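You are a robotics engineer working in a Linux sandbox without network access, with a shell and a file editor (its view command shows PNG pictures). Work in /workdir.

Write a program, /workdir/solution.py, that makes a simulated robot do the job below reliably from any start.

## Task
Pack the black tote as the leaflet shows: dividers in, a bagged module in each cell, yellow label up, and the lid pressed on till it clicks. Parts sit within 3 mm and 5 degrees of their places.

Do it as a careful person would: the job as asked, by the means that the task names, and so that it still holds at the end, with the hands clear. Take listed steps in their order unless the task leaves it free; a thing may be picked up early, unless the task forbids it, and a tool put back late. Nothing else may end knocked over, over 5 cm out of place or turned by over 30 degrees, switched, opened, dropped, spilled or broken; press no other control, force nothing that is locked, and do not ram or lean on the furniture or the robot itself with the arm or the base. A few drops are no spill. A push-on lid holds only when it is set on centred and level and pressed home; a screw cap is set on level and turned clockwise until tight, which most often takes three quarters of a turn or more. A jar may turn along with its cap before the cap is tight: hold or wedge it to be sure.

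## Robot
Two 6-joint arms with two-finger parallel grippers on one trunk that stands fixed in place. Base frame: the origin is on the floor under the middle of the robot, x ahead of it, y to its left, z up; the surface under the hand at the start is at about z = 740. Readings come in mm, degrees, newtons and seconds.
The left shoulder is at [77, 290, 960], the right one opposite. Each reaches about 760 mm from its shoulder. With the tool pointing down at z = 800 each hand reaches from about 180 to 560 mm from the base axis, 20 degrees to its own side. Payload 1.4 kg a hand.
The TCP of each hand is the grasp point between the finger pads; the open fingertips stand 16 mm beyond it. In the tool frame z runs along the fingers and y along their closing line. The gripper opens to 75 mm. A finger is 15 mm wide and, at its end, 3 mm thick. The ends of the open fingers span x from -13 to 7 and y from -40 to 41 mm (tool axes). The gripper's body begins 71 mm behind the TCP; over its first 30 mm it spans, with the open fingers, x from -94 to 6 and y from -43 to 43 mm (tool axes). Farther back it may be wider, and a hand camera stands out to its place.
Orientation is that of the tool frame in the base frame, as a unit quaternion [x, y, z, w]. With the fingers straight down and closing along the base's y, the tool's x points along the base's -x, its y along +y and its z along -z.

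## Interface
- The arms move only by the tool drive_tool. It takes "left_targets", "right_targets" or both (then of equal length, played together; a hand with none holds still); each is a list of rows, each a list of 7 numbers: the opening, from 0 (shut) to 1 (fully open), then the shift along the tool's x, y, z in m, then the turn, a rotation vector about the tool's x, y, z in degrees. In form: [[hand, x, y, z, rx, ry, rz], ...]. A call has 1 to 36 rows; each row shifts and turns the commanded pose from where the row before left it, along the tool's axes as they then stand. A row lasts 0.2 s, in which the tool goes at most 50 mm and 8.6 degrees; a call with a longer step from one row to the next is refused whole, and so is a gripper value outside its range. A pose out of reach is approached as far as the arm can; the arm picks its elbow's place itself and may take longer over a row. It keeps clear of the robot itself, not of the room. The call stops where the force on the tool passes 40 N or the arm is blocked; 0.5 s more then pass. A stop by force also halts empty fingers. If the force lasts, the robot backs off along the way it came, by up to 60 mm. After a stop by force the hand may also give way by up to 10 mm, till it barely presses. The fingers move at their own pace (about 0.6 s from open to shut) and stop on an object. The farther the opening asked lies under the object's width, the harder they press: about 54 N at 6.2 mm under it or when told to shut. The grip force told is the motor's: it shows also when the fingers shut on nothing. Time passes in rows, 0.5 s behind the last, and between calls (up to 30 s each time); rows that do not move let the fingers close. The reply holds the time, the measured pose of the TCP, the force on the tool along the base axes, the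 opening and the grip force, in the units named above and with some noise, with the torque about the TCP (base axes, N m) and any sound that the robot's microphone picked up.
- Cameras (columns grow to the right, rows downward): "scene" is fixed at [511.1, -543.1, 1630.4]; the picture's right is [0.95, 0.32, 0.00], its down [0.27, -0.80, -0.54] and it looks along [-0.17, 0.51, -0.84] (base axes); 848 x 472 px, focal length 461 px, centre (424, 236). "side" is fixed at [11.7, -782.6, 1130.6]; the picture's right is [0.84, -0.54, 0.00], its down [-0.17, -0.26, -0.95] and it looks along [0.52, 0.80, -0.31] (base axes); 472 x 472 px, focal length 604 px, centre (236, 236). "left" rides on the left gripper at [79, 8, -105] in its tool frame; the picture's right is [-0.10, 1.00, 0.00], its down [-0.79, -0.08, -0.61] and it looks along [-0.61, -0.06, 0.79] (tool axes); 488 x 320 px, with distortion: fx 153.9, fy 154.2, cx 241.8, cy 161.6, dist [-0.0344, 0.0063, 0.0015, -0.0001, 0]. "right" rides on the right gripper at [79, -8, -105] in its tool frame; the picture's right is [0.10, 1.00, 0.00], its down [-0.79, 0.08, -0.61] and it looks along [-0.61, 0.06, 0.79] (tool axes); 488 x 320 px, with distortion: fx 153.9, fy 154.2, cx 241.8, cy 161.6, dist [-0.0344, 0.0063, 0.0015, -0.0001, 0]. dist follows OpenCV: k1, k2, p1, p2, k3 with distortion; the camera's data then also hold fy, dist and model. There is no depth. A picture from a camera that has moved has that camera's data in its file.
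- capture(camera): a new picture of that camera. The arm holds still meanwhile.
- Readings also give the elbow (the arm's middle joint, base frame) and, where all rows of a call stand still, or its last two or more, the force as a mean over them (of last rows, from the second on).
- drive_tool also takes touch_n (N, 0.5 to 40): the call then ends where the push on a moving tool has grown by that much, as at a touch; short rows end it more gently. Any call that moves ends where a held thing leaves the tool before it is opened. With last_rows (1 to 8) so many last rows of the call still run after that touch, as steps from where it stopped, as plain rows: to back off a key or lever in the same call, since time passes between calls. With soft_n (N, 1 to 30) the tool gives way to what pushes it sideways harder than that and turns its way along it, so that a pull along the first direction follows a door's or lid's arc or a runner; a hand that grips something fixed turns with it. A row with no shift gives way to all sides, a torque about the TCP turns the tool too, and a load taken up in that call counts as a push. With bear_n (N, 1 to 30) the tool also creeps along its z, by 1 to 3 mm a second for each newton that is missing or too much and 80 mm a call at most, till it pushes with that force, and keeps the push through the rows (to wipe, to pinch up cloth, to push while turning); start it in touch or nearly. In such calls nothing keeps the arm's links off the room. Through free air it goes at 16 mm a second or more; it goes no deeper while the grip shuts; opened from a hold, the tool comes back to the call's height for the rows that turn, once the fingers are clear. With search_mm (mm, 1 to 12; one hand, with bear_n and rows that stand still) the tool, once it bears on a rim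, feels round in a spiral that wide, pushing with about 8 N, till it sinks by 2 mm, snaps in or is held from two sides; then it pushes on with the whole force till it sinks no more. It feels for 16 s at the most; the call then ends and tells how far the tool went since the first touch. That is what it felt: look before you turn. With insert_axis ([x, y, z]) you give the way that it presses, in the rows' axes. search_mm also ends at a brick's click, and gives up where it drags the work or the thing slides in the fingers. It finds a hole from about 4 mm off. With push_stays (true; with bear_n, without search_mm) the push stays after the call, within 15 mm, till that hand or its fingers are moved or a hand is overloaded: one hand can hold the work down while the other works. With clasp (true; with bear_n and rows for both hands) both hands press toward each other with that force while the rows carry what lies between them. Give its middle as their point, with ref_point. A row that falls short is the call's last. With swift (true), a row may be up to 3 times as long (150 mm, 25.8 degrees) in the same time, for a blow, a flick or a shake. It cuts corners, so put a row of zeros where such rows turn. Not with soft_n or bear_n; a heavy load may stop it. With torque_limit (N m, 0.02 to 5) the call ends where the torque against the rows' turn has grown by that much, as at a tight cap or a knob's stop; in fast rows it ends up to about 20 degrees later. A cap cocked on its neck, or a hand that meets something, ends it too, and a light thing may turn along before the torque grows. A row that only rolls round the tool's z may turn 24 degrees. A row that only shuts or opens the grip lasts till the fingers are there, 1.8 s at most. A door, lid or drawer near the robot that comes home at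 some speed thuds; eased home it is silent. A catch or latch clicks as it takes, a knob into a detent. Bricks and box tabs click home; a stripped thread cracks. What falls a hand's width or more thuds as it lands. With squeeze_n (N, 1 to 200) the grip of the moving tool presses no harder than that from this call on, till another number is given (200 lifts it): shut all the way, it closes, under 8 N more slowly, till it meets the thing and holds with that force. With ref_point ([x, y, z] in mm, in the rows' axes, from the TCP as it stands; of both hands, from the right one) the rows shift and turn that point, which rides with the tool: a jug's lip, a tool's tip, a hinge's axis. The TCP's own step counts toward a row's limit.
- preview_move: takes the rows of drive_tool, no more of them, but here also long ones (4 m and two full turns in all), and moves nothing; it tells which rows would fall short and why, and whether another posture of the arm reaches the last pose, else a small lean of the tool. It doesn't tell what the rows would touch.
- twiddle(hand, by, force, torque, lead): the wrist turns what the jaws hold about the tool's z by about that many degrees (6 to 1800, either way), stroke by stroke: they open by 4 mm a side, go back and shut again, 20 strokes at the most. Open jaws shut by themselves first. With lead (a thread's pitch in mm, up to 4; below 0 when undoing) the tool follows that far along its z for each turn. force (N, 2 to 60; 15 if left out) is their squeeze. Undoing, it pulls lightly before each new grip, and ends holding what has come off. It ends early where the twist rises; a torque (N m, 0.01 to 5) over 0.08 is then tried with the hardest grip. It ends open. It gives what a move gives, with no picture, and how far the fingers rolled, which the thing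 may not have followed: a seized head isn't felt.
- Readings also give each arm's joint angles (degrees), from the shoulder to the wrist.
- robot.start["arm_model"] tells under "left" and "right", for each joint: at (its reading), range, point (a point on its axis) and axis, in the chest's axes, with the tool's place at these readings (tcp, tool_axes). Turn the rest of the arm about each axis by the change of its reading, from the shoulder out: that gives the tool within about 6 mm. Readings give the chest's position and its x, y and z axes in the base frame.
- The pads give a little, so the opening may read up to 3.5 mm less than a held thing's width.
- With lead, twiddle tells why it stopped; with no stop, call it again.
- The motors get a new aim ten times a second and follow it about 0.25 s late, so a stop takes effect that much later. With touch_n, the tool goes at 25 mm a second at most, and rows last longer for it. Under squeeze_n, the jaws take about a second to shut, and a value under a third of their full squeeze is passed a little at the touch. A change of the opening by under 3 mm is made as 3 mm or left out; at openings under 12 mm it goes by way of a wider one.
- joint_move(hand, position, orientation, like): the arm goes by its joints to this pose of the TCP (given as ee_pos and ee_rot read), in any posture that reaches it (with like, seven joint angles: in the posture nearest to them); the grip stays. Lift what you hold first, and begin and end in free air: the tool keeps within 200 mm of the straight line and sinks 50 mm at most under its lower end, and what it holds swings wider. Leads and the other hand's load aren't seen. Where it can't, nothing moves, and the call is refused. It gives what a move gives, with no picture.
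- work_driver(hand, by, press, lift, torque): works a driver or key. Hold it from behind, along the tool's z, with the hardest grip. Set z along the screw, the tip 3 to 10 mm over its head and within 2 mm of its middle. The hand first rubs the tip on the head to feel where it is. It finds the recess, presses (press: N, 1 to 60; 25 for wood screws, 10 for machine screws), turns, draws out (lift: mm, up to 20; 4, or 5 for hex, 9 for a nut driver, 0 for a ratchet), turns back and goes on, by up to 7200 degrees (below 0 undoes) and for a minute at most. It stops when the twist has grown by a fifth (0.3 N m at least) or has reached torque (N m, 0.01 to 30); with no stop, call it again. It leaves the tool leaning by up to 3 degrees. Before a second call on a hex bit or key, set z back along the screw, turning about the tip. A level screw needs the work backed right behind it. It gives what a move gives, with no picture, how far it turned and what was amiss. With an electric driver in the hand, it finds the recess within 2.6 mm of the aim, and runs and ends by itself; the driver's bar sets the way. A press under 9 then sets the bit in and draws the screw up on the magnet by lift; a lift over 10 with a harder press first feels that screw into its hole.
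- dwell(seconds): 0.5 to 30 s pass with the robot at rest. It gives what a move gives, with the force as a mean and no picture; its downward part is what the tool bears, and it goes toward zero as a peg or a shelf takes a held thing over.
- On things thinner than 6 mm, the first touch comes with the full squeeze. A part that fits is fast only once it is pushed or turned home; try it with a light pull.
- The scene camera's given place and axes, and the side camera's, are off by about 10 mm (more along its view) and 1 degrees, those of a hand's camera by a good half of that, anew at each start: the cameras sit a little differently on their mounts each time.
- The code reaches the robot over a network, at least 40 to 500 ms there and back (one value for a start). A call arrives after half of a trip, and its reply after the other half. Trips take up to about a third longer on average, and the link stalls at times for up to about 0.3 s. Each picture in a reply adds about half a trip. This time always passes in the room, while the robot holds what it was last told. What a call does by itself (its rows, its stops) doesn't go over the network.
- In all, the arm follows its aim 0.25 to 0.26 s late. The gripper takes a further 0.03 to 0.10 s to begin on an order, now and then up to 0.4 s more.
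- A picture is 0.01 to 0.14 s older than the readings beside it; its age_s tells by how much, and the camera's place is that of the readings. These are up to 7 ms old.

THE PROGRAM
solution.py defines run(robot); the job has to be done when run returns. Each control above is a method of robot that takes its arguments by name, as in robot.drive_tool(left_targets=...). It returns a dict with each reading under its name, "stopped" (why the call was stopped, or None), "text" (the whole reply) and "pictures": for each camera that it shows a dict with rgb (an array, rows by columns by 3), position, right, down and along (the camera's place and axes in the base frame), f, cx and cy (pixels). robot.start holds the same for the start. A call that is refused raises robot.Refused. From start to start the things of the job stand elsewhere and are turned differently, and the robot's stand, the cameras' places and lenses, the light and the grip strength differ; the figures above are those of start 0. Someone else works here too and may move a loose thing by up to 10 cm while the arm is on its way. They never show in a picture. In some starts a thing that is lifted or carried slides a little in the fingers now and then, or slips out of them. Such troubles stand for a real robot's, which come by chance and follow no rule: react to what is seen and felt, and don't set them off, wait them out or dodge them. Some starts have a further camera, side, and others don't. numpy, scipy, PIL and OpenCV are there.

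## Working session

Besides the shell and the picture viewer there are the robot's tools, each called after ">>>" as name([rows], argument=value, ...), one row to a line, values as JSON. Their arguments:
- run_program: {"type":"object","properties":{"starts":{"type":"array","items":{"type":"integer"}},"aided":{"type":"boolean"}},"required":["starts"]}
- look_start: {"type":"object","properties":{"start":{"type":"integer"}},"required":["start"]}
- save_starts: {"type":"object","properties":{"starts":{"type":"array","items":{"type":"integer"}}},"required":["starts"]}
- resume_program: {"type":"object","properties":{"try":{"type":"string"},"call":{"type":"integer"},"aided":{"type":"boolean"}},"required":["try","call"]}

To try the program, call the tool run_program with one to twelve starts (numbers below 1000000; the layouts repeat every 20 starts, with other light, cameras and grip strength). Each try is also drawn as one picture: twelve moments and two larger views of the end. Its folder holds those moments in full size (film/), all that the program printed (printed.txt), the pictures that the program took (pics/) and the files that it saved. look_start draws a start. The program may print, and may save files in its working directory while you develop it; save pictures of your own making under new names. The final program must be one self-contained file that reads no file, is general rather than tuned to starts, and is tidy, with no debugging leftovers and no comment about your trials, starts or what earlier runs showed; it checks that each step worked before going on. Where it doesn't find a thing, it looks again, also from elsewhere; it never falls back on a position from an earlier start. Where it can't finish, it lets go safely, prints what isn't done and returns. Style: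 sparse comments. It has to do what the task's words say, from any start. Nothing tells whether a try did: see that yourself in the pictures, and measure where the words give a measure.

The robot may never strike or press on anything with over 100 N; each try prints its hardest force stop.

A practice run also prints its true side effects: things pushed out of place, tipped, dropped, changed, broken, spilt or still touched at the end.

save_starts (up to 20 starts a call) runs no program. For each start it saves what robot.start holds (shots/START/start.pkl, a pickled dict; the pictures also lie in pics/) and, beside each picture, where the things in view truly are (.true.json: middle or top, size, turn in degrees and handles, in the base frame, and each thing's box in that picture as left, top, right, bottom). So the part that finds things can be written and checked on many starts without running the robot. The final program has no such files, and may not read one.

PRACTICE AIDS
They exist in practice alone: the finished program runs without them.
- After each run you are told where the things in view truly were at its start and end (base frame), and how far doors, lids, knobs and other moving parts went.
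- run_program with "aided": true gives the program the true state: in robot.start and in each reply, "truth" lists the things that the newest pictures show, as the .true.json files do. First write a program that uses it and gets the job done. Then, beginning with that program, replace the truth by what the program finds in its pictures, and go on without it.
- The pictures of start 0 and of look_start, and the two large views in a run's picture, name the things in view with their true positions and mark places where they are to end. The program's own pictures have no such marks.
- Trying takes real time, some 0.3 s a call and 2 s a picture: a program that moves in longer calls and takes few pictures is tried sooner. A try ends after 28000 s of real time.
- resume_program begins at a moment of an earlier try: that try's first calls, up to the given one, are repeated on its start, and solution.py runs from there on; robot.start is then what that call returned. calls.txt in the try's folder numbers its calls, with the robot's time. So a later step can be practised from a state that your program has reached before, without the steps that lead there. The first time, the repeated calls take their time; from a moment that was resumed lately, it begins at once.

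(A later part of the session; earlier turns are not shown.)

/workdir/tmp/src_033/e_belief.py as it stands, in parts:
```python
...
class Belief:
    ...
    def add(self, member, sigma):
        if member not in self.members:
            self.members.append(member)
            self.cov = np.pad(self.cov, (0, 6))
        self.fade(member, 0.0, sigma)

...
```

>>> run_program(starts=[400,402,406,408,414,417], aided=false)

```text
start 400: the program ran to its end; ended at 1270 s after 778 calls; force stops 0; side effects: none; picture: runs/037_start400/film.png
truly, at the start (base frame, mm): short divider middle [426.0, 283.0, 772.0], turned -126.0 degrees; long divider middle [458.0, 261.0, 772.0], turned -126.0 degrees; long divider middle [487.0, 240.0, 772.0], turned -126.0 degrees; long divider middle [516.0, 219.0, 772.0], turned -126.0 degrees; bagged module middle [334.0, -283.0, 774.0], turned -73.0 degrees; bagged module middle [386.0, -267.0, 774.0], turned -73.0 degrees; bagged module middle [437.0, -252.0, 774.0], turned -73.0 degrees; bagged module middle [489.0, -236.0, 774.0], turned -73.0 degrees; bagged module middle [365.0, -383.0, 774.0], turned -73.0 degrees; bagged module middle [416.0, -367.0, 774.0], turned -73.0 degrees; bagged module middle [468.0, -351.0, 774.0], turned -73.0 degrees; bagged module middle [519.0, -335.0, 774.0], turned -73.0 degrees; blue lid middle [301.0, -58.0, 758.0], turned -95.0 degrees; scrap tray middle [395.0, 650.0, 754.0], turned -93.0 degrees; bag holder middle [427.0, -309.0, 747.0], turned -73.0 degrees; black tote middle [480.0, -20.0, 777.0], turned -90.0 degrees
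truly, at the end (base frame, mm): short divider middle [479.0, -20.0, 773.0], turned 180.0 degrees; long divider middle [449.0, -21.0, 773.0], turned 90.0 degrees; long divider middle [511.0, -21.0, 773.0], turned -90.0 degrees; long divider middle [480.0, -21.0, 773.0], turned 90.0 degrees; bagged module middle [432.0, 26.0, 776.0], turned -91.0 degrees; bagged module middle [464.0, 25.0, 776.0], turned -90.0 degrees; bagged module middle [495.0, 24.0, 776.0], turned -90.0 degrees; bagged module middle [526.0, 24.0, 776.0], turned -90.0 degrees; bagged module middle [433.0, -65.0, 776.0], turned -90.0 degrees; bagged module middle [463.0, -65.0, 776.0], turned -90.0 degrees; bagged module middle [495.0, -65.0, 776.0], turned -90.0 degrees; bagged module middle [524.0, -66.0, 776.0], turned -91.0 degrees; blue lid middle [480.0, -21.0, 821.0], turned -90.0 degrees; bag holder middle [427.0, -309.0, 747.0], turned -73.0 degrees; divider holder middle [471.0, 251.0, 751.0], turned -126.0 degrees; scrap tray middle [395.0, 650.0, 754.0], turned -93.0 degrees
The tote is packed and its lid has clicked.

start 402: the program ran to its end; ended at 1032 s after 676 calls; force stops 0; side effects: none; picture: runs/037_start402/film.png
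truly, at the start (base frame, mm): short divider middle [327.0, 318.0, 772.0], turned -83.0 degrees; long divider middle [366.0, 323.0, 772.0], turned -83.0 degrees; long divider middle [401.0, 328.0, 772.0], turned -83.0 degrees; long divider middle [437.0, 333.0, 772.0], turned -83.0 degrees; bagged module middle [305.0, -208.0, 774.0], turned -94.0 degrees; bagged module middle [358.0, -211.0, 774.0], turned -94.0 degrees; bagged module middle [412.0, -215.0, 774.0], turned -94.0 degrees; bagged module middle [466.0, -219.0, 774.0], turned -94.0 degrees; bagged module middle [297.0, -311.0, 774.0], turned -94.0 degrees; bagged module middle [351.0, -315.0, 774.0], turned -94.0 degrees; bagged module middle [405.0, -319.0, 774.0], turned -94.0 degrees; bagged module middle [459.0, -323.0, 774.0], turned -94.0 degrees; blue lid middle [319.0, 90.0, 758.0], turned 89.0 degrees; divider holder middle [382.0, 326.0, 751.0], turned -83.0 degrees; black tote middle [480.0, 30.0, 777.0], turned -90.0 degrees; bag holder middle [382.0, -265.0, 747.0], turned -94.0 degrees
truly, at the end (base frame, mm): short divider middle [480.0, 31.0, 773.0], turned 0.0 degrees; long divider middle [450.0, 31.0, 773.0], turned -90.0 degrees; long divider middle [480.0, 30.0, 773.0], turned -90.0 degrees; long divider middle [511.0, 30.0, 773.0], turned -90.0 degrees; bagged module middle [527.0, 75.0, 776.0], turned -90.0 degrees; bagged module middle [496.0, 74.0, 776.0], turned -91.0 degrees; bagged module middle [433.0, 76.0, 776.0], turned -91.0 degrees; bagged module middle [465.0, 76.0, 776.0], turned -91.0 degrees; bagged module middle [527.0, -15.0, 776.0], turned -90.0 degrees; bagged module middle [434.0, -14.0, 776.0], turned -91.0 degrees; bagged module middle [464.0, -14.0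, 776.0], turned -90.0 degrees; bagged module middle [496.0, -14.0, 776.0], turned -90.0 degrees; blue lid middle [480.0, 31.0, 821.0], turned 90.0 degrees; divider holder middle [382.0, 326.0, 751.0], turned -83.0 degrees; bag holder middle [381.0, -265.0, 747.0], turned -94.0 degrees; scrap tray middle [395.0, 700.0, 754.0], turned -93.0 degrees
The tote is packed and its lid has clicked.

start 406: the program ran to its end; ended at 1221 s after 766 calls; force stops 0; side effects: none; picture: runs/037_start406/film.png
truly, at the start (base frame, mm): short divider middle [435.0, 367.0, 772.0], turned -100.0 degrees; long divider middle [473.0, 360.0, 772.0], turned -100.0 degrees; long divider middle [509.0, 354.0, 772.0], turned -100.0 degrees; long divider middle [544.0, 347.0, 772.0], turned -100.0 degrees; bagged module middle [461.0, -236.0, 774.0], turned -102.0 degrees; bagged module middle [514.0, -246.0, 774.0], turned -102.0 degrees; bagged module middle [567.0, -257.0, 774.0], turned -102.0 degrees; bagged module middle [620.0, -268.0, 774.0], turned -102.0 degrees; bagged module middle [441.0, -338.0, 774.0], turned -102.0 degrees; bagged module middle [493.0, -348.0, 774.0], turned -102.0 degrees; bagged module middle [546.0, -359.0, 774.0], turned -102.0 degrees; bagged module middle [599.0, -370.0, 774.0], turned -102.0 degrees; blue lid middle [340.0, 30.0, 758.0], turned -88.0 degrees; divider holder middle [490.0, 357.0, 751.0], turned -100.0 degrees; bag holder middle [530.0, -303.0, 747.0], turned -102.0 degrees; scrap tray middle [445.0, 700.0, 754.0], turned -93.0 degrees
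truly, at the end (base frame, mm): short divider middle [530.0, 30.0, 773.0], turned 0.0 degrees; long divider middle [500.0, 30.0, 773.0], turned -90.0 degrees; long divider middle [530.0, 29.0, 773.0], turned -90.0 degrees; long divider middle [562.0, 29.0, 773.0], turned 90.0 degrees; bagged module middle [577.0, 75.0, 776.0], turned -90.0 degrees; bagged module middle [546.0, 74.0, 776.0], turned -90.0 degrees; bagged module middle [514.0, 73.0, 776.0], turned -90.0 degrees; bagged module middle [514.0, -15.0, 776.0], turned -90.0 degrees; bagged module middle [484.0, 75.0, 776.0], turned 90.0 degrees; bagged module middle [577.0, -16.0, 776.0], turned 90.0 degrees; bagged module middle [546.0, -14.0, 776.0], turned 90.0 degrees; bagged module middle [483.0, -14.0, 776.0], turned 90.0 degrees; blue lid middle [530.0, 30.0, 821.0], turned -90.0 degrees; divider holder middle [490.0, 357.0, 751.0], turned -100.0 degrees; bag holder middle [530.0, -303.0, 747.0], turned -101.0 degrees; scrap tray middle [445.0, 700.0, 754.0], turned -93.0 degrees
The tote is packed and its lid has clicked.

start 408: the program ran to its end; ended at 1460 s after 758 calls; force stops 0; side effects: none; picture: runs/037_start408/film.png
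truly, at the start (base frame, mm): short divider middle [405.0, 349.0, 772.0], turned -130.0 degrees; long divider middle [435.0, 324.0, 772.0], turned -130.0 degrees; long divider middle [463.0, 301.0, 772.0], turned -130.0 degrees; long divider middle [491.0, 278.0, 772.0], turned -130.0 degrees; bagged module middle [418.0, -207.0, 774.0], turned -80.0 degrees; bagged module middle [471.0, -198.0, 774.0], turned -80.0 degrees; bagged module middle [525.0, -189.0, 774.0], turned -80.0 degrees; bagged module middle [578.0, -180.0, 774.0], turned -80.0 degrees; bagged module middle [436.0, -310.0, 774.0], turned -80.0 degrees; bagged module middle [489.0, -301.0, 774.0], turned -80.0 degrees; bagged module middle [542.0, -291.0, 774.0], turned -80.0 degrees; bagged module middle [596.0, -282.0, 774.0], turned -80.0 degrees; blue lid middle [344.0, 38.0, 758.0], turned -89.0 degrees; divider holder middle [448.0, 313.0, 751.0], turned -130.0 degrees; black tote middle [530.0, 30.0, 777.0], turned -90.0 degrees; bag holder middle [507.0, -245.0, 747.0], turned -80.0 degrees
truly, at the end (base frame, mm): short divider middle [531.0, 29.0, 773.0], turned 180.0 degrees; long divider middle [499.0, 29.0, 773.0], turned -90.0 degrees; long divider middle [530.0, 30.0, 773.0], turned -90.0 degrees; long divider middle [562.0, 30.0, 773.0], turned 90.0 degrees; bagged module middle [578.0, 74.0, 776.0], turned -90.0 degrees; bagged module middle [485.0, 74.0, 776.0], turned -91.0 degrees; bagged module middle [546.0, 72.0, 776.0], turned -90.0 degrees; bagged module middle [515.0, -14.0, 776.0], turned -90.0 degrees; bagged module middle [547.0, -15.0, 776.0], turned -91.0 degrees; bagged module middle [576.0, -15.0, 776.0], turned -90.0 degrees; bagged module middle [514.0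, 75.0, 776.0], turned -90.0 degrees; bagged module middle [484.0, -14.0, 776.0], turned -89.0 degrees; blue lid middle [531.0, 30.0, 821.0], turned -90.0 degrees; divider holder middle [448.0, 313.0, 751.0], turned -130.0 degrees; bag holder middle [507.0, -245.0, 747.0], turned -80.0 degrees
The tote is packed and its lid has clicked.

start 414: the program ran to its end; ended at 1207 s after 729 calls; force stops 0; side effects: none; picture: runs/037_start414/film.png
truly, at the start (base frame, mm): short divider middle [432.0, 97.0, 772.0], turned -80.0 degrees; long divider middle [470.0, 104.0, 772.0], turned -80.0 degrees; long divider middle [506.0, 110.0, 772.0], turned -80.0 degrees; long divider middle [541.0, 116.0, 772.0], turned -80.0 degrees; bagged module middle [332.0, -310.0, 774.0], turned -88.0 degrees; bagged module middle [386.0, -308.0, 774.0], turned -88.0 degrees; bagged module middle [440.0, -306.0, 774.0], turned -88.0 degrees; bagged module middle [494.0, -303.0, 774.0], turned -88.0 degrees; bagged module middle [336.0, -414.0, 774.0], turned -88.0 degrees; bagged module middle [390.0, -412.0, 774.0], turned -88.0 degrees; bagged module middle [444.0, -409.0, 774.0], turned -88.0 degrees; bagged module middle [498.0, -407.0, 774.0], turned -88.0 degrees; blue lid middle [357.0, -89.0, 758.0], turned -90.0 degrees; scrap tray middle [445.0, 550.0, 754.0], turned -93.0 degrees; bag holder middle [415.0, -359.0, 747.0], turned -88.0 degrees; black tote middle [530.0, -120.0, 777.0], turned -90.0 degrees
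truly, at the end (base frame, mm): short divider middle [531.0, -119.0, 773.0], turned -180.0 degrees; long divider middle [561.0, -120.0, 773.0], turned -90.0 degrees; long divider middle [531.0, -119.0, 773.0], turned -90.0 degrees; long divider middle [500.0, -119.0, 773.0], turned -90.0 degrees; bagged module middle [484.0, -74.0, 776.0], turned -90.0 degrees; bagged module middle [514.0, -75.0, 776.0], turned -90.0 degrees; bagged module middle [577.0, -74.0, 776.0], turned 90.0 degrees; bagged module middle [545.0, -75.0, 776.0], turned -90.0 degrees; bagged module middle [484.0, -164.0, 776.0], turned -90.0 degrees; bagged module middle [515.0, -164.0, 776.0], turned -90.0 degrees; bagged module middle [546.0, -164.0, 776.0], turned -90.0 degrees; bagged module middle [577.0, -165.0, 776.0], turned -90.0 degrees; blue lid middle [531.0, -119.0, 821.0], turned -90.0 degrees; bag holder middle [415.0, -359.0, 747.0], turned -88.0 degrees; scrap tray middle [445.0, 550.0, 754.0], turned -93.0 degrees
The tote is packed and its lid has clicked.

start 417: the program ran to its end; ended at 1688 s after 829 calls; force stops 0; side effects: none; picture: runs/037_start417/film.png
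truly, at the start (base frame, mm): short divider middle [488.0, 210.0, 772.0], turned -82.0 degrees; long divider middle [527.0, 216.0, 772.0], turned -82.0 degrees; long divider middle [562.0, 221.0, 772.0], turned -82.0 degrees; long divider middle [598.0, 227.0, 772.0], turned -82.0 degrees; bagged module middle [482.0, -366.0, 774.0], turned -79.0 degrees; bagged module middle [535.0, -356.0, 774.0], turned -79.0 degrees; bagged module middle [588.0, -346.0, 774.0], turned -79.0 degrees; bagged module middle [641.0, -336.0, 774.0], turned -79.0 degrees; bagged module middle [501.0, -468.0, 774.0], turned -79.0 degrees; bagged module middle [554.0, -458.0, 774.0], turned -79.0 degrees; bagged module middle [608.0, -448.0, 774.0], turned -79.0 degrees; bagged module middle [661.0, -438.0, 774.0], turned -79.0 degrees; blue lid middle [396.0, -69.0, 758.0], turned -83.0 degrees; scrap tray middle [495.0, 600.0, 754.0], turned -93.0 degrees; bag holder middle [571.0, -402.0, 747.0], turned -79.0 degrees; divider holder middle [543.0, 219.0, 751.0], turned -82.0 degrees
truly, at the end (base frame, mm): short divider middle [580.0, -70.0, 773.0], turned 1.0 degrees; long divider middle [580.0, -69.0, 773.0], turned -90.0 degrees; long divider middle [610.0, -69.0, 773.0], turned 90.0 degrees; long divider middle [548.0, -70.0, 773.0], turned -90.0 degrees; bagged module middle [626.0, -27.0, 776.0], turned 86.0 degrees; bagged module middle [532.0, -25.0, 776.0], turned -90.0 degrees; bagged module middle [563.0, -25.0, 776.0], turned 91.0 degrees; bagged module middle [564.0, -114.0, 776.0], turned 91.0 degrees; bagged module middle [596.0, -26.0, 776.0], turned 91.0 degrees; bagged module middle [595.0, -113.0, 776.0], turned 90.0 degrees; bagged module middle [629.0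, -114.0, 776.0], turned 90.0 degrees; bagged module middle [535.0, -114.0, 776.0], turned 90.0 degrees; blue lid middle [580.0, -70.0, 821.0], turned -90.0 degrees; scrap tray middle [495.0, 600.0, 754.0], turned -93.0 degrees; bag holder middle [571.0, -402.0, 747.0], turned -79.0 degrees; divider holder middle [543.0, 219.0, 751.0], turned -82.0 degrees
the module does not go in; trying again
the module does not go in; trying again
The tote is packed and its lid has clicked.
```

```bash
cd /workdir && md5sum solution.py && cp solution.py tmp/solution_037.py && ls runs/037_start400 && for r in runs/037_*; do echo $r; cat $r/printed.txt | tail -5; done
```

```text
e4d68642aab7b4acb8c8056e44a506ec  solution.py
calls.txt
film
film.png
pics
printed.txt
solution.py
runs/037_start400
The tote is packed and its lid has clicked.
runs/037_start402
The tote is packed and its lid has clicked.
runs/037_start406
The tote is packed and its lid has clicked.
runs/037_start408
The tote is packed and its lid has clicked.
runs/037_start414
The tote is packed and its lid has clicked.
runs/037_start417
the module does not go in; trying again
the module does not go in; trying again
The tote is packed and its lid has clicked.
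```

View /workdir/runs/037_start417/film.png

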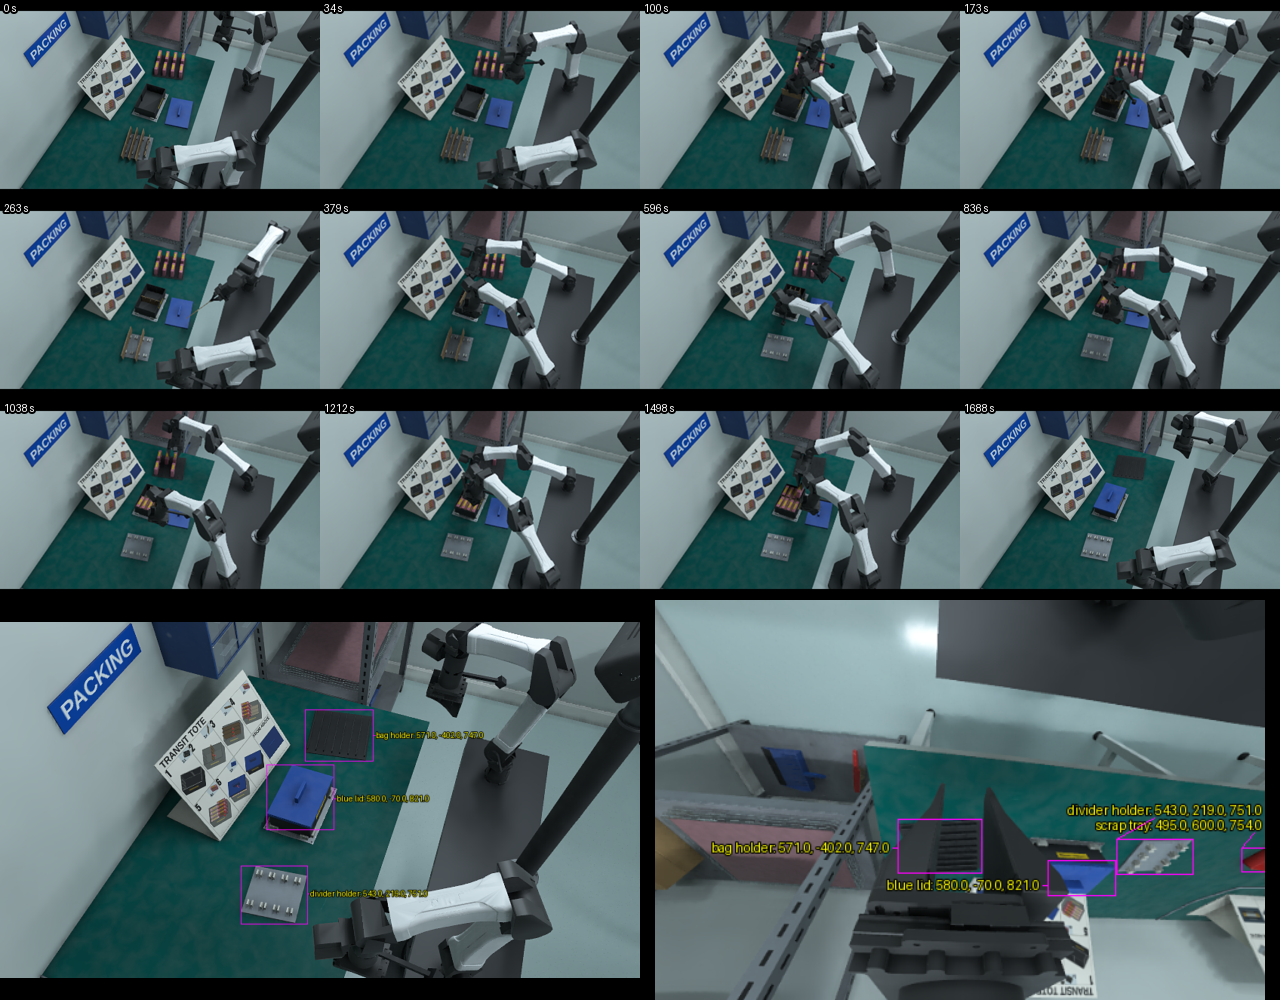

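```bash
cd /workdir && mkdir -p ends && cat > ends/037.txt <<'EOF'
400 short divider middle [479.0, -20.0, 773.0], turned 180.0 degrees; long divider middle [449.0, -21.0, 773.0], turned 90.0 degrees; long divider middle [511.0, -21.0, 773.0], turned -90.0 degrees; long divider middle [480.0, -21.0, 773.0], turned 90.0 degrees; bagged module middle [432.0, 26.0, 776.0], turned -91.0 degrees; bagged module middle [464.0, 25.0, 776.0], turned -90.0 degrees; bagged module middle [495.0, 24.0, 776.0], turned -90.0 degrees; bagged module middle [526.0, 24.0, 776.0], turned -90.0 degrees; bagged module middle [433.0, -65.0, 776.0], turned -90.0 degrees; bagged module middle [463.0, -65.0, 776.0], turned -90.0 degrees; bagged module middle [495.0, -65.0, 776.0], turned -90.0 degrees; bagged module middle [524.0, -66.0, 776.0], turned -91.0 degrees; blue lid middle [480.0, -21.0, 821.0], turned -90.0 degrees
402 short divider middle [480.0, 31.0, 773.0], turned 0.0 degrees; long divider middle [450.0, 31.0, 773.0], turned -90.0 degrees; long divider middle [480.0, 30.0, 773.0], turned -90.0 degrees; long divider middle [511.0, 30.0, 773.0], turned -90.0 degrees; bagged module middle [527.0, 75.0, 776.0], turned -90.0 degrees; bagged module middle [496.0, 74.0, 776.0], turned -91.0 degrees; bagged module middle [433.0, 76.0, 776.0], turned -91.0 degrees; bagged module middle [465.0, 76.0, 776.0], turned -91.0 degrees; bagged module middle [527.0, -15.0, 776.0], turned -90.0 degrees; bagged module middle [434.0, -14.0, 776.0], turned -91.0 degrees; bagged module middle [464.0, -14.0, 776.0], turned -90.0 degrees; bagged module middle [496.0, -14.0, 776.0], turned -90.0 degrees; blue lid middle [480.0, 31.0, 821.0], turned 90.0 degrees
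406 short divider middle [530.0, 30.0, 773.0], turned 0.0 degrees; long divider middle [500.0, 30.0, 773.0], turned -90.0 degrees; long divider middle [530.0, 29.0, 773.0], turned -90.0 degrees; long divider middle [562.0, 29.0, 773.0], turned 90.0 degrees; bagged module middle [577.0, 75.0, 776.0], turned -90.0 degrees; bagged module middle [546.0, 74.0, 776.0], turned -90.0 degrees; bagged module middle [514.0, 73.0, 776.0], turned -90.0 degrees; bagged module middle [514.0, -15.0, 776.0], turned -90.0 degrees; bagged module middle [484.0, 75.0, 776.0], turned 90.0 degrees; bagged module middle [577.0, -16.0, 776.0], turned 90.0 degrees; bagged module middle [546.0, -14.0, 776.0], turned 90.0 degrees; bagged module middle [483.0, -14.0, 776.0], turned 90.0 degrees; blue lid middle [530.0, 30.0, 821.0], turned -90.0 degrees
408 short divider middle [531.0, 29.0, 773.0], turned 180.0 degrees; long divider middle [499.0, 29.0, 773.0], turned -90.0 degrees; long divider middle [530.0, 30.0, 773.0], turned -90.0 degrees; long divider middle [562.0, 30.0, 773.0], turned 90.0 degrees; bagged module middle [578.0, 74.0, 776.0], turned -90.0 degrees; bagged module middle [485.0, 74.0, 776.0], turned -91.0 degrees; bagged module middle [546.0, 72.0, 776.0], turned -90.0 degrees; bagged module middle [515.0, -14.0, 776.0], turned -90.0 degrees; bagged module middle [547.0, -15.0, 776.0], turned -91.0 degrees; bagged module middle [576.0, -15.0, 776.0], turned -90.0 degrees; bagged module middle [514.0, 75.0, 776.0], turned -90.0 degrees; bagged module middle [484.0, -14.0, 776.0], turned -89.0 degrees; blue lid middle [531.0, 30.0, 821.0], turned -90.0 degrees
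414 short divider middle [531.0, -119.0, 773.0], turned -180.0 degrees; long divider middle [561.0, -120.0, 773.0], turned -90.0 degrees; long divider middle [531.0, -119.0, 773.0], turned -90.0 degrees; long divider middle [500.0, -119.0, 773.0], turned -90.0 degrees; bagged module middle [484.0, -74.0, 776.0], turned -90.0 degrees; bagged module middle [514.0, -75.0, 776.0], turned -90.0 degrees; bagged module middle [577.0, -74.0, 776.0], turned 90.0 degrees; bagged module middle [545.0, -75.0, 776.0], turned -90.0 degrees; bagged module middle [484.0, -164.0, 776.0], turned -90.0 degrees; bagged module middle [515.0, -164.0, 776.0], turned -90.0 degrees; bagged module middle [546.0, -164.0, 776.0], turned -90.0 degrees; bagged module middle [577.0, -165.0, 776.0], turned -90.0 degrees; blue lid middle [531.0, -119.0, 821.0], turned -90.0 degrees
417 short divider middle [580.0, -70.0, 773.0], turned 1.0 degrees; long divider middle [580.0, -69.0, 773.0], turned -90.0 degrees; long divider middle [610.0, -69.0, 773.0], turned 90.0 degrees; long divider middle [548.0, -70.0, 773.0], turned -90.0 degrees; bagged module middle [626.0, -27.0, 776.0], turned 86.0 degrees; bagged module middle [532.0, -25.0, 776.0], turned -90.0 degrees; bagged module middle [563.0, -25.0, 776.0], turned 91.0 degrees; bagged module middle [564.0, -114.0, 776.0], turned 91.0 degrees; bagged module middle [596.0, -26.0, 776.0], turned 91.0 degrees; bagged module middle [595.0, -113.0, 776.0], turned 90.0 degrees; bagged module middle [629.0, -114.0, 776.0], turned 90.0 degrees; bagged module middle [535.0, -114.0, 776.0], turned 90.0 degrees; blue lid middle [580.0, -70.0, 821.0], turned -90.0 degrees
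EOF
cat > dev/measure.py <<'EOF'
"""Deviation of each part from its place, from the 'truly, at the end' lists (whole mm)."""
import re, sys, numpy as np
for path in sys.argv[1:]:
    for line in open(path):
        start = line.split()[0]
        things = [(n.strip(), np.array([float(v) for v in p.split(',')]), float(a)) for n, p, a in
                  re.findall(r'([a-z ]+?) middle \[([^\]]+)\], turned (-?[\d.]+)', line)]
        lid = [p for n, p, a in things if n == 'blue lid'][0]
        short = [p for n, p, a in things if n == 'short divider'][0]
        longs = np.mean([p for n, p, a in things if n == 'long divider'], 0)
        c = (0.5 * lid + 0.25 * short + 0.25 * longs)[:2]
        places = {'short divider': [(0, 0, 773)], 'long divider': [(x, 0, 773) for x in (-31, 0, 31)], 'blue lid': [(0, 0, 821)],
                  'bagged module': [(x, y, 776) for x in (-46.5, -15.5, 15.5, 46.5) for y in (-44.5, 44.5)]}
        rows, used = [], set()
        for n, p, a in things:
            if n in places:
                d = p - np.r_[c, 0] - np.array(places[n])
                k = np.linalg.norm(d, axis=1).argmin()
                used.add((n, k))
                yaw = abs((a - (0 if n[0] == 's' else 90) + 90) % 180 - 90)
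                rows.append((np.linalg.norm(d[k]), yaw, n, d[k].round(1), places[n][k]))
        rows.sort(key=lambda r: -r[0])
        print(start, f'{len(used)}/13 places; worst {rows[0][0]:.1f} mm {rows[0][2]} {rows[0][3]} at {rows[0][4]}; next {rows[1][0]:.1f}; worst turn {max(r[1] for r in rows):.0f} deg')
EOF
python3 dev/measure.py ends/037.txt
```

```text
400 13/13 places; worst 2.6 mm bagged module [-1.2  2.2  0. ] at (-46.5, 44.5, 776); next 2.4; worst turn 1 deg
402 13/13 places; worst 1.4 mm bagged module [ 0.4 -1.3  0. ] at (15.5, 44.5, 776); next 1.4; worst turn 1 deg
406 13/13 places; worst 1.5 mm bagged module [-0.7 -1.3  0. ] at (-15.5, 44.5, 776); next 1.4; worst turn 0 deg
408 13/13 places; worst 2.2 mm bagged module [-0.3 -2.2  0. ] at (15.5, 44.5, 776); next 1.6; worst turn 1 deg
414 13/13 places; worst 1.5 mm bagged module [-0.4 -1.4  0. ] at (46.5, -44.5, 776); next 1.5; worst turn 0 deg
417 13/13 places; worst 2.7 mm bagged module [2.7 0.3 0. ] at (46.5, -44.5, 776); next 1.7; worst turn 4 deg
```

>>> run_program(starts=[401,409,411,412,415,419], aided=false)

```text
start 401: the program ran to its end; ended at 1225 s after 708 calls; force stops 0; side effects: none; picture: runs/038_start401/film.png
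truly, at the start (base frame, mm): short divider middle [321.0, 191.0, 772.0], turned -100.0 degrees; long divider middle [360.0, 184.0, 772.0], turned -100.0 degrees; long divider middle [395.0, 178.0, 772.0], turned -100.0 degrees; long divider middle [431.0, 172.0, 772.0], turned -100.0 degrees; bagged module middle [262.0, -396.0, 774.0], turned -74.0 degrees; bagged module middle [314.0, -381.0, 774.0], turned -74.0 degrees; bagged module middle [366.0, -366.0, 774.0], turned -74.0 degrees; bagged module middle [418.0, -350.0, 774.0], turned -74.0 degrees; bagged module middle [292.0, -496.0, 774.0], turned -74.0 degrees; bagged module middle [344.0, -481.0, 774.0], turned -74.0 degrees; bagged module middle [395.0, -465.0, 774.0], turned -74.0 degrees; bagged module middle [447.0, -450.0, 774.0], turned -74.0 degrees; blue lid middle [243.0, -150.0, 758.0], turned -90.0 degrees; black tote middle [430.0, -120.0, 777.0], turned -90.0 degrees; bag holder middle [355.0, -423.0, 747.0], turned -74.0 degrees; divider holder middle [376.0, 182.0, 751.0], turned -100.0 degrees
truly, at the end (base frame, mm): short divider middle [431.0, -120.0, 773.0], turned -180.0 degrees; long divider middle [462.0, -119.0, 773.0], turned -90.0 degrees; long divider middle [400.0, -120.0, 773.0], turned -90.0 degrees; long divider middle [432.0, -120.0, 773.0], turned -90.0 degrees; bagged module middle [384.0, -75.0, 776.0], turned -90.0 degrees; bagged module middle [415.0, -75.0, 776.0], turned -90.0 degrees; bagged module middle [445.0, -76.0, 776.0], turned -90.0 degrees; bagged module middle [478.0, -75.0, 776.0], turned -90.0 degrees; bagged module middle [384.0, -165.0, 776.0], turned -90.0 degrees; bagged module middle [415.0, -165.0, 776.0], turned -90.0 degrees; bagged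 module middle [446.0, -165.0, 776.0], turned -90.0 degrees; bagged module middle [476.0, -165.0, 776.0], turned -90.0 degrees; blue lid middle [431.0, -120.0, 821.0], turned -90.0 degrees; bag holder middle [354.0, -423.0, 747.0], turned -74.0 degrees; scrap tray middle [345.0, 550.0, 754.0], turned -93.0 degrees; divider holder middle [376.0, 182.0, 751.0], turned -100.0 degrees
the module does not go in; trying again
the left arm was stopped on its way; trying again
The tote is packed and its lid has clicked.

start 409: the program ran to its end; ended at 1303 s after 780 calls; force stops 0; side effects: none; picture: runs/038_start409/film.png
truly, at the start (base frame, mm): short divider middle [357.0, 298.0, 772.0], turned -109.0 degrees; long divider middle [394.0, 285.0, 772.0], turned -109.0 degrees; long divider middle [428.0, 273.0, 772.0], turned -109.0 degrees; long divider middle [462.0, 262.0, 772.0], turned -109.0 degrees; bagged module middle [444.0, -199.0, 774.0], turned -119.0 degrees; bagged module middle [491.0, -226.0, 774.0], turned -119.0 degrees; bagged module middle [538.0, -252.0, 774.0], turned -119.0 degrees; bagged module middle [586.0, -278.0, 774.0], turned -119.0 degrees; bagged module middle [393.0, -290.0, 774.0], turned -119.0 degrees; bagged module middle [440.0, -316.0, 774.0], turned -119.0 degrees; bagged module middle [487.0, -343.0, 774.0], turned -119.0 degrees; bagged module middle [535.0, -369.0, 774.0], turned -119.0 degrees; blue lid middle [356.0, 31.0, 758.0], turned -89.0 degrees; divider holder middle [410.0, 280.0, 751.0], turned -109.0 degrees; black tote middle [530.0, 30.0, 777.0], turned -90.0 degrees; bag holder middle [489.0, -284.0, 747.0], turned -119.0 degrees
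truly, at the end (base frame, mm): short divider middle [530.0, 30.0, 773.0], turned 180.0 degrees; long divider middle [500.0, 31.0, 773.0], turned -90.0 degrees; long divider middle [530.0, 30.0, 773.0], turned -91.0 degrees; long divider middle [561.0, 30.0, 773.0], turned 89.0 degrees; bagged module middle [577.0, 74.0, 776.0], turned -90.0 degrees; bagged module middle [514.0, 75.0, 776.0], turned -90.0 degrees; bagged module middle [484.0, 75.0, 776.0], turned -91.0 degrees; bagged module middle [544.0, -13.0, 776.0], turned -89.0 degrees; bagged module middle [548.0, 74.0, 776.0], turned -91.0 degrees; bagged module middle [576.0, -16.0, 776.0], turned -90.0 degrees; bagged module middle [514.0, -14.0, 776.0], turned -90.0 degrees; bagged module middle [483.0, -15.0, 776.0], turned -92.0 degrees; blue lid middle [530.0, 30.0, 821.0], turned -90.0 degrees; divider holder middle [410.0, 280.0, 751.0], turned -109.0 degrees; bag holder middle [489.0, -284.0, 747.0], turned -119.0 degrees; scrap tray middle [445.0, 700.0, 754.0], turned -93.0 degrees
The tote is packed and its lid has clicked.

start 411: the program ran to its end; ended at 1068 s after 695 calls; force stops 0; side effects: none; picture: runs/038_start411/film.png
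truly, at the start (base frame, mm): short divider middle [353.0, 228.0, 772.0], turned -56.0 degrees; long divider middle [386.0, 250.0, 772.0], turned -56.0 degrees; long divider middle [416.0, 270.0, 772.0], turned -56.0 degrees; long divider middle [446.0, 290.0, 772.0], turned -56.0 degrees; bagged module middle [241.0, -243.0, 774.0], turned -104.0 degrees; bagged module middle [294.0, -256.0, 774.0], turned -104.0 degrees; bagged module middle [346.0, -269.0, 774.0], turned -104.0 degrees; bagged module middle [399.0, -282.0, 774.0], turned -104.0 degrees; bagged module middle [216.0, -344.0, 774.0], turned -104.0 degrees; bagged module middle [269.0, -357.0, 774.0], turned -104.0 degrees; bagged module middle [321.0, -370.0, 774.0], turned -104.0 degrees; bagged module middle [374.0, -383.0, 774.0], turned -104.0 degrees; blue lid middle [265.0, -26.0, 758.0], turned -79.0 degrees; black tote middle [430.0, -20.0, 777.0], turned -90.0 degrees; bag holder middle [308.0, -313.0, 747.0], turned -104.0 degrees; divider holder middle [400.0, 259.0, 751.0], turned -56.0 degrees
truly, at the end (base frame, mm): short divider middle [430.0, -20.0, 773.0], turned 0.0 degrees; long divider middle [461.0, -20.0, 773.0], turned -90.0 degrees; long divider middle [430.0, -20.0, 773.0], turned -90.0 degrees; long divider middle [399.0, -20.0, 773.0], turned -91.0 degrees; bagged module middle [384.0, 26.0, 776.0], turned -91.0 degrees; bagged module middle [415.0, 26.0, 776.0], turned -91.0 degrees; bagged module middle [446.0, 25.0, 776.0], turned -91.0 degrees; bagged module middle [477.0, 24.0, 776.0], turned -91.0 degrees; bagged module middle [383.0, -64.0, 776.0], turned -91.0 degrees; bagged module middle [414.0, -64.0, 776.0], turned -91.0 degrees; bagged module middle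 [445.0, -64.0, 776.0], turned -90.0 degrees; bagged module middle [475.0, -65.0, 776.0], turned -91.0 degrees; blue lid middle [430.0, -20.0, 821.0], turned -91.0 degrees; bag holder middle [307.0, -313.0, 747.0], turned -104.0 degrees; divider holder middle [400.0, 259.0, 751.0], turned -56.0 degrees; scrap tray middle [345.0, 650.0, 754.0], turned -93.0 degrees
the module does not go in; trying again
The tote is packed and its lid has clicked.

start 412: the program ran to its end; ended at 1209 s after 684 calls; force stops 0; side effects: none; picture: runs/038_start412/film.png
truly, at the start (base frame, mm): short divider middle [374.0, 405.0, 772.0], turned -128.0 degrees; long divider middle [405.0, 381.0, 772.0], turned -128.0 degrees; long divider middle [434.0, 359.0, 772.0], turned -128.0 degrees; long divider middle [462.0, 337.0, 772.0], turned -128.0 degrees; bagged module middle [315.0, -217.0, 774.0], turned -71.0 degrees; bagged module middle [366.0, -200.0, 774.0], turned -71.0 degrees; bagged module middle [417.0, -183.0, 774.0], turned -71.0 degrees; bagged module middle [468.0, -165.0, 774.0], turned -71.0 degrees; bagged module middle [348.0, -316.0, 774.0], turned -71.0 degrees; bagged module middle [399.0, -299.0, 774.0], turned -71.0 degrees; bagged module middle [450.0, -281.0, 774.0], turned -71.0 degrees; bagged module middle [501.0, -264.0, 774.0], turned -71.0 degrees; blue lid middle [246.0, 144.0, 758.0], turned -82.0 degrees; bag holder middle [408.0, -241.0, 747.0], turned -71.0 degrees; black tote middle [430.0, 80.0, 777.0], turned -90.0 degrees; divider holder middle [419.0, 371.0, 751.0], turned -128.0 degrees
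truly, at the end (base frame, mm): short divider middle [430.0, 81.0, 773.0], turned 180.0 degrees; long divider middle [399.0, 81.0, 773.0], turned -90.0 degrees; long divider middle [431.0, 81.0, 773.0], turned -90.0 degrees; long divider middle [461.0, 81.0, 773.0], turned -90.0 degrees; bagged module middle [445.0, 124.0, 776.0], turned -90.0 degrees; bagged module middle [476.0, 125.0, 776.0], turned -90.0 degrees; bagged module middle [383.0, 126.0, 776.0], turned -90.0 degrees; bagged module middle [414.0, 125.0, 776.0], turned -90.0 degrees; bagged module middle [382.0, 35.0, 776.0], turned -90.0 degrees; bagged module middle [415.0, 37.0, 776.0], turned -90.0 degrees; bagged module middle [445.0, 36.0, 776.0], turned -90.0 degrees; bagged module middle [477.0, 36.0, 776.0], turned -90.0 degrees; blue lid middle [430.0, 81.0, 821.0], turned -90.0 degrees; divider holder middle [419.0, 371.0, 751.0], turned -128.0 degrees; bag holder middle [408.0, -241.0, 747.0], turned -71.0 degrees; black tote middle [430.0, 81.0, 777.0], turned -90.0 degrees
the module does not go in; trying again
The tote is packed and its lid has clicked.

start 415: the program ran to its end; ended at 1198 s after 710 calls; force stops 0; side effects: none; picture: runs/038_start415/film.png
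truly, at the start (base frame, mm): short divider middle [302.0, 237.0, 772.0], turned -99.0 degrees; long divider middle [340.0, 231.0, 772.0], turned -99.0 degrees; long divider middle [376.0, 226.0, 772.0], turned -99.0 degrees; long divider middle [411.0, 220.0, 772.0], turned -99.0 degrees; bagged module middle [391.0, -214.0, 774.0], turned -82.0 degrees; bagged module middle [444.0, -207.0, 774.0], turned -82.0 degrees; bagged module middle [498.0, -199.0, 774.0], turned -82.0 degrees; bagged module middle [551.0, -192.0, 774.0], turned -82.0 degrees; bagged module middle [405.0, -317.0, 774.0], turned -82.0 degrees; bagged module middle [458.0, -310.0, 774.0], turned -82.0 degrees; bagged module middle [512.0, -302.0, 774.0], turned -82.0 degrees; bagged module middle [565.0, -295.0, 774.0], turned -82.0 degrees; blue lid middle [302.0, -6.0, 758.0], turned -83.0 degrees; divider holder middle [357.0, 229.0, 751.0], turned -99.0 degrees; black tote middle [480.0, -20.0, 777.0], turned -90.0 degrees; bag holder middle [478.0, -255.0, 747.0], turned -82.0 degrees
truly, at the end (base frame, mm): short divider middle [479.0, -21.0, 773.0], turned 0.0 degrees; long divider middle [449.0, -21.0, 773.0], turned -90.0 degrees; long divider middle [479.0, -21.0, 773.0], turned -90.0 degrees; long divider middle [510.0, -21.0, 773.0], turned -90.0 degrees; bagged module middle [525.0, 24.0, 776.0], turned -90.0 degrees; bagged module middle [433.0, 24.0, 776.0], turned -90.0 degrees; bagged module middle [464.0, 23.0, 776.0], turned -90.0 degrees; bagged module middle [496.0, 24.0, 776.0], turned -90.0 degrees; bagged module middle [432.0, -66.0, 776.0], turned -90.0 degrees; bagged module middle [464.0, -66.0, 776.0], turned -90.0 degrees; bagged module middle [526.0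, -65.0, 776.0], turned -89.0 degrees; bagged module middle [495.0, -65.0, 776.0], turned -90.0 degrees; blue lid middle [479.0, -21.0, 821.0], turned -90.0 degrees; divider holder middle [357.0, 229.0, 751.0], turned -99.0 degrees; bag holder middle [478.0, -255.0, 747.0], turned -82.0 degrees; scrap tray middle [395.0, 650.0, 754.0], turned -93.0 degrees
The tote is packed and its lid has clicked.

start 419: the program ran to its end; ended at 1122 s after 691 calls; force stops 0; side effects: none; picture: runs/038_start419/film.png
truly, at the start (base frame, mm): short divider middle [269.0, 283.0, 772.0], turned -89.0 degrees; long divider middle [308.0, 284.0, 772.0], turned -89.0 degrees; long divider middle [344.0, 285.0, 772.0], turned -89.0 degrees; long divider middle [380.0, 285.0, 772.0], turned -89.0 degrees; bagged module middle [346.0, -124.0, 774.0], turned -120.0 degrees; bagged module middle [393.0, -151.0, 774.0], turned -120.0 degrees; bagged module middle [439.0, -178.0, 774.0], turned -120.0 degrees; bagged module middle [486.0, -205.0, 774.0], turned -120.0 degrees; bagged module middle [294.0, -214.0, 774.0], turned -120.0 degrees; bagged module middle [341.0, -241.0, 774.0], turned -120.0 degrees; bagged module middle [388.0, -268.0, 774.0], turned -120.0 degrees; bagged module middle [434.0, -295.0, 774.0], turned -120.0 degrees; blue lid middle [283.0, 61.0, 758.0], turned -89.0 degrees; divider holder middle [325.0, 284.0, 751.0], turned -89.0 degrees; black tote middle [480.0, 80.0, 777.0], turned -90.0 degrees; bag holder middle [390.0, -210.0, 747.0], turned -120.0 degrees
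truly, at the end (base frame, mm): short divider middle [479.0, 81.0, 773.0], turned 0.0 degrees; long divider middle [448.0, 81.0, 773.0], turned -90.0 degrees; long divider middle [479.0, 80.0, 773.0], turned -90.0 degrees; long divider middle [510.0, 81.0, 773.0], turned -90.0 degrees; bagged module middle [526.0, 126.0, 776.0], turned -90.0 degrees; bagged module middle [463.0, 125.0, 776.0], turned -90.0 degrees; bagged module middle [432.0, 126.0, 776.0], turned -90.0 degrees; bagged module middle [494.0, 37.0, 776.0], turned -90.0 degrees; bagged module middle [495.0, 125.0, 776.0], turned -90.0 degrees; bagged module middle [525.0, 35.0, 776.0], turned -90.0 degrees; bagged module middle [463.0, 37.0, 776.0], turned -90.0 degrees; bagged module middle [433.0, 35.0, 776.0], turned -90.0 degrees; blue lid middle [480.0, 81.0, 821.0], turned -90.0 degrees; divider holder middle [325.0, 284.0, 751.0], turned -89.0 degrees; bag holder middle [390.0, -210.0, 747.0], turned -120.0 degrees
The tote is packed and its lid has clicked.
```

```bash
cd /workdir && cat > ends/038.txt <<'EOF'
401 short divider middle [431.0, -120.0, 773.0], turned -180.0 degrees; long divider middle [462.0, -119.0, 773.0], turned -90.0 degrees; long divider middle [400.0, -120.0, 773.0], turned -90.0 degrees; long divider middle [432.0, -120.0, 773.0], turned -90.0 degrees; bagged module middle [384.0, -75.0, 776.0], turned -90.0 degrees; bagged module middle [415.0, -75.0, 776.0], turned -90.0 degrees; bagged module middle [445.0, -76.0, 776.0], turned -90.0 degrees; bagged module middle [478.0, -75.0, 776.0], turned -90.0 degrees; bagged module middle [384.0, -165.0, 776.0], turned -90.0 degrees; bagged module middle [415.0, -165.0, 776.0], turned -90.0 degrees; bagged module middle [446.0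, -165.0, 776.0], turned -90.0 degrees; bagged module middle [476.0, -165.0, 776.0], turned -90.0 degrees; blue lid middle [431.0, -120.0, 821.0], turned -90.0 degrees
409 short divider middle [530.0, 30.0, 773.0], turned 180.0 degrees; long divider middle [500.0, 31.0, 773.0], turned -90.0 degrees; long divider middle [530.0, 30.0, 773.0], turned -91.0 degrees; long divider middle [561.0, 30.0, 773.0], turned 89.0 degrees; bagged module middle [577.0, 74.0, 776.0], turned -90.0 degrees; bagged module middle [514.0, 75.0, 776.0], turned -90.0 degrees; bagged module middle [484.0, 75.0, 776.0], turned -91.0 degrees; bagged module middle [544.0, -13.0, 776.0], turned -89.0 degrees; bagged module middle [548.0, 74.0, 776.0], turned -91.0 degrees; bagged module middle [576.0, -16.0, 776.0], turned -90.0 degrees; bagged module middle [514.0, -14.0, 776.0], turned -90.0 degrees; bagged module middle [483.0, -15.0, 776.0], turned -92.0 degrees; blue lid middle [530.0, 30.0, 821.0], turned -90.0 degrees
411 short divider middle [430.0, -20.0, 773.0], turned 0.0 degrees; long divider middle [461.0, -20.0, 773.0], turned -90.0 degrees; long divider middle [430.0, -20.0, 773.0], turned -90.0 degrees; long divider middle [399.0, -20.0, 773.0], turned -91.0 degrees; bagged module middle [384.0, 26.0, 776.0], turned -91.0 degrees; bagged module middle [415.0, 26.0, 776.0], turned -91.0 degrees; bagged module middle [446.0, 25.0, 776.0], turned -91.0 degrees; bagged module middle [477.0, 24.0, 776.0], turned -91.0 degrees; bagged module middle [383.0, -64.0, 776.0], turned -91.0 degrees; bagged module middle [414.0, -64.0, 776.0], turned -91.0 degrees; bagged module middle [445.0, -64.0, 776.0], turned -90.0 degrees; bagged module middle [475.0, -65.0, 776.0], turned -91.0 degrees; blue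 lid middle [430.0, -20.0, 821.0], turned -91.0 degrees
412 short divider middle [430.0, 81.0, 773.0], turned 180.0 degrees; long divider middle [399.0, 81.0, 773.0], turned -90.0 degrees; long divider middle [431.0, 81.0, 773.0], turned -90.0 degrees; long divider middle [461.0, 81.0, 773.0], turned -90.0 degrees; bagged module middle [445.0, 124.0, 776.0], turned -90.0 degrees; bagged module middle [476.0, 125.0, 776.0], turned -90.0 degrees; bagged module middle [383.0, 126.0, 776.0], turned -90.0 degrees; bagged module middle [414.0, 125.0, 776.0], turned -90.0 degrees; bagged module middle [382.0, 35.0, 776.0], turned -90.0 degrees; bagged module middle [415.0, 37.0, 776.0], turned -90.0 degrees; bagged module middle [445.0, 36.0, 776.0], turned -90.0 degrees; bagged module middle [477.0, 36.0, 776.0], turned -90.0 degrees; blue lid middle [430.0, 81.0, 821.0], turned -90.0 degrees
415 short divider middle [479.0, -21.0, 773.0], turned 0.0 degrees; long divider middle [449.0, -21.0, 773.0], turned -90.0 degrees; long divider middle [479.0, -21.0, 773.0], turned -90.0 degrees; long divider middle [510.0, -21.0, 773.0], turned -90.0 degrees; bagged module middle [525.0, 24.0, 776.0], turned -90.0 degrees; bagged module middle [433.0, 24.0, 776.0], turned -90.0 degrees; bagged module middle [464.0, 23.0, 776.0], turned -90.0 degrees; bagged module middle [496.0, 24.0, 776.0], turned -90.0 degrees; bagged module middle [432.0, -66.0, 776.0], turned -90.0 degrees; bagged module middle [464.0, -66.0, 776.0], turned -90.0 degrees; bagged module middle [526.0, -65.0, 776.0], turned -89.0 degrees; bagged module middle [495.0, -65.0, 776.0], turned -90.0 degrees; blue lid middle [479.0, -21.0, 821.0], turned -90.0 degrees
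419 short divider middle [479.0, 81.0, 773.0], turned 0.0 degrees; long divider middle [448.0, 81.0, 773.0], turned -90.0 degrees; long divider middle [479.0, 80.0, 773.0], turned -90.0 degrees; long divider middle [510.0, 81.0, 773.0], turned -90.0 degrees; bagged module middle [526.0, 126.0, 776.0], turned -90.0 degrees; bagged module middle [463.0, 125.0, 776.0], turned -90.0 degrees; bagged module middle [432.0, 126.0, 776.0], turned -90.0 degrees; bagged module middle [494.0, 37.0, 776.0], turned -90.0 degrees; bagged module middle [495.0, 125.0, 776.0], turned -90.0 degrees; bagged module middle [525.0, 35.0, 776.0], turned -90.0 degrees; bagged module middle [463.0, 37.0, 776.0], turned -90.0 degrees; bagged module middle [433.0, 35.0, 776.0], turned -90.0 degrees; blue lid middle [480.0, 81.0, 821.0], turned -90.0 degrees
EOF
python3 dev/measure.py ends/038.txt; head -5 runs/038_start401/calls.txt; grep -n -i "stop\|block\|thud\|heard" runs/038_start401/calls.txt | head -20
```

```text
401 13/13 places; worst 1.7 mm bagged module [-1.6 -0.6  0. ] at (15.5, 44.5, 776); next 1.7; worst turn 0 deg
409 13/13 places; worst 2.5 mm bagged module [ 2.4 -0.6  0. ] at (15.5, 44.5, 776); next 2.1; worst turn 2 deg
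411 13/13 places; worst 1.6 mm bagged module [0.5 1.5 0. ] at (-46.5, 44.5, 776); next 1.6; worst turn 1 deg
412 13/13 places; worst 2.2 mm bagged module [-1.6 -1.5  0. ] at (-46.5, -44.5, 776); next 1.6; worst turn 0 deg
415 13/13 places; worst 1.5 mm bagged module [1.4 0.5 0. ] at (15.5, 44.5, 776); next 0.9; worst turn 1 deg
419 13/13 places; worst 1.7 mm bagged module [-1.  -1.4  0. ] at (46.5, -44.5, 776); next 1.4; worst turn 0 deg
1 2.1 s drive_tool
2 3.3 s dwell
3 3.5 s capture
4 5.5 s drive_tool
5 6.7 s dwell
```

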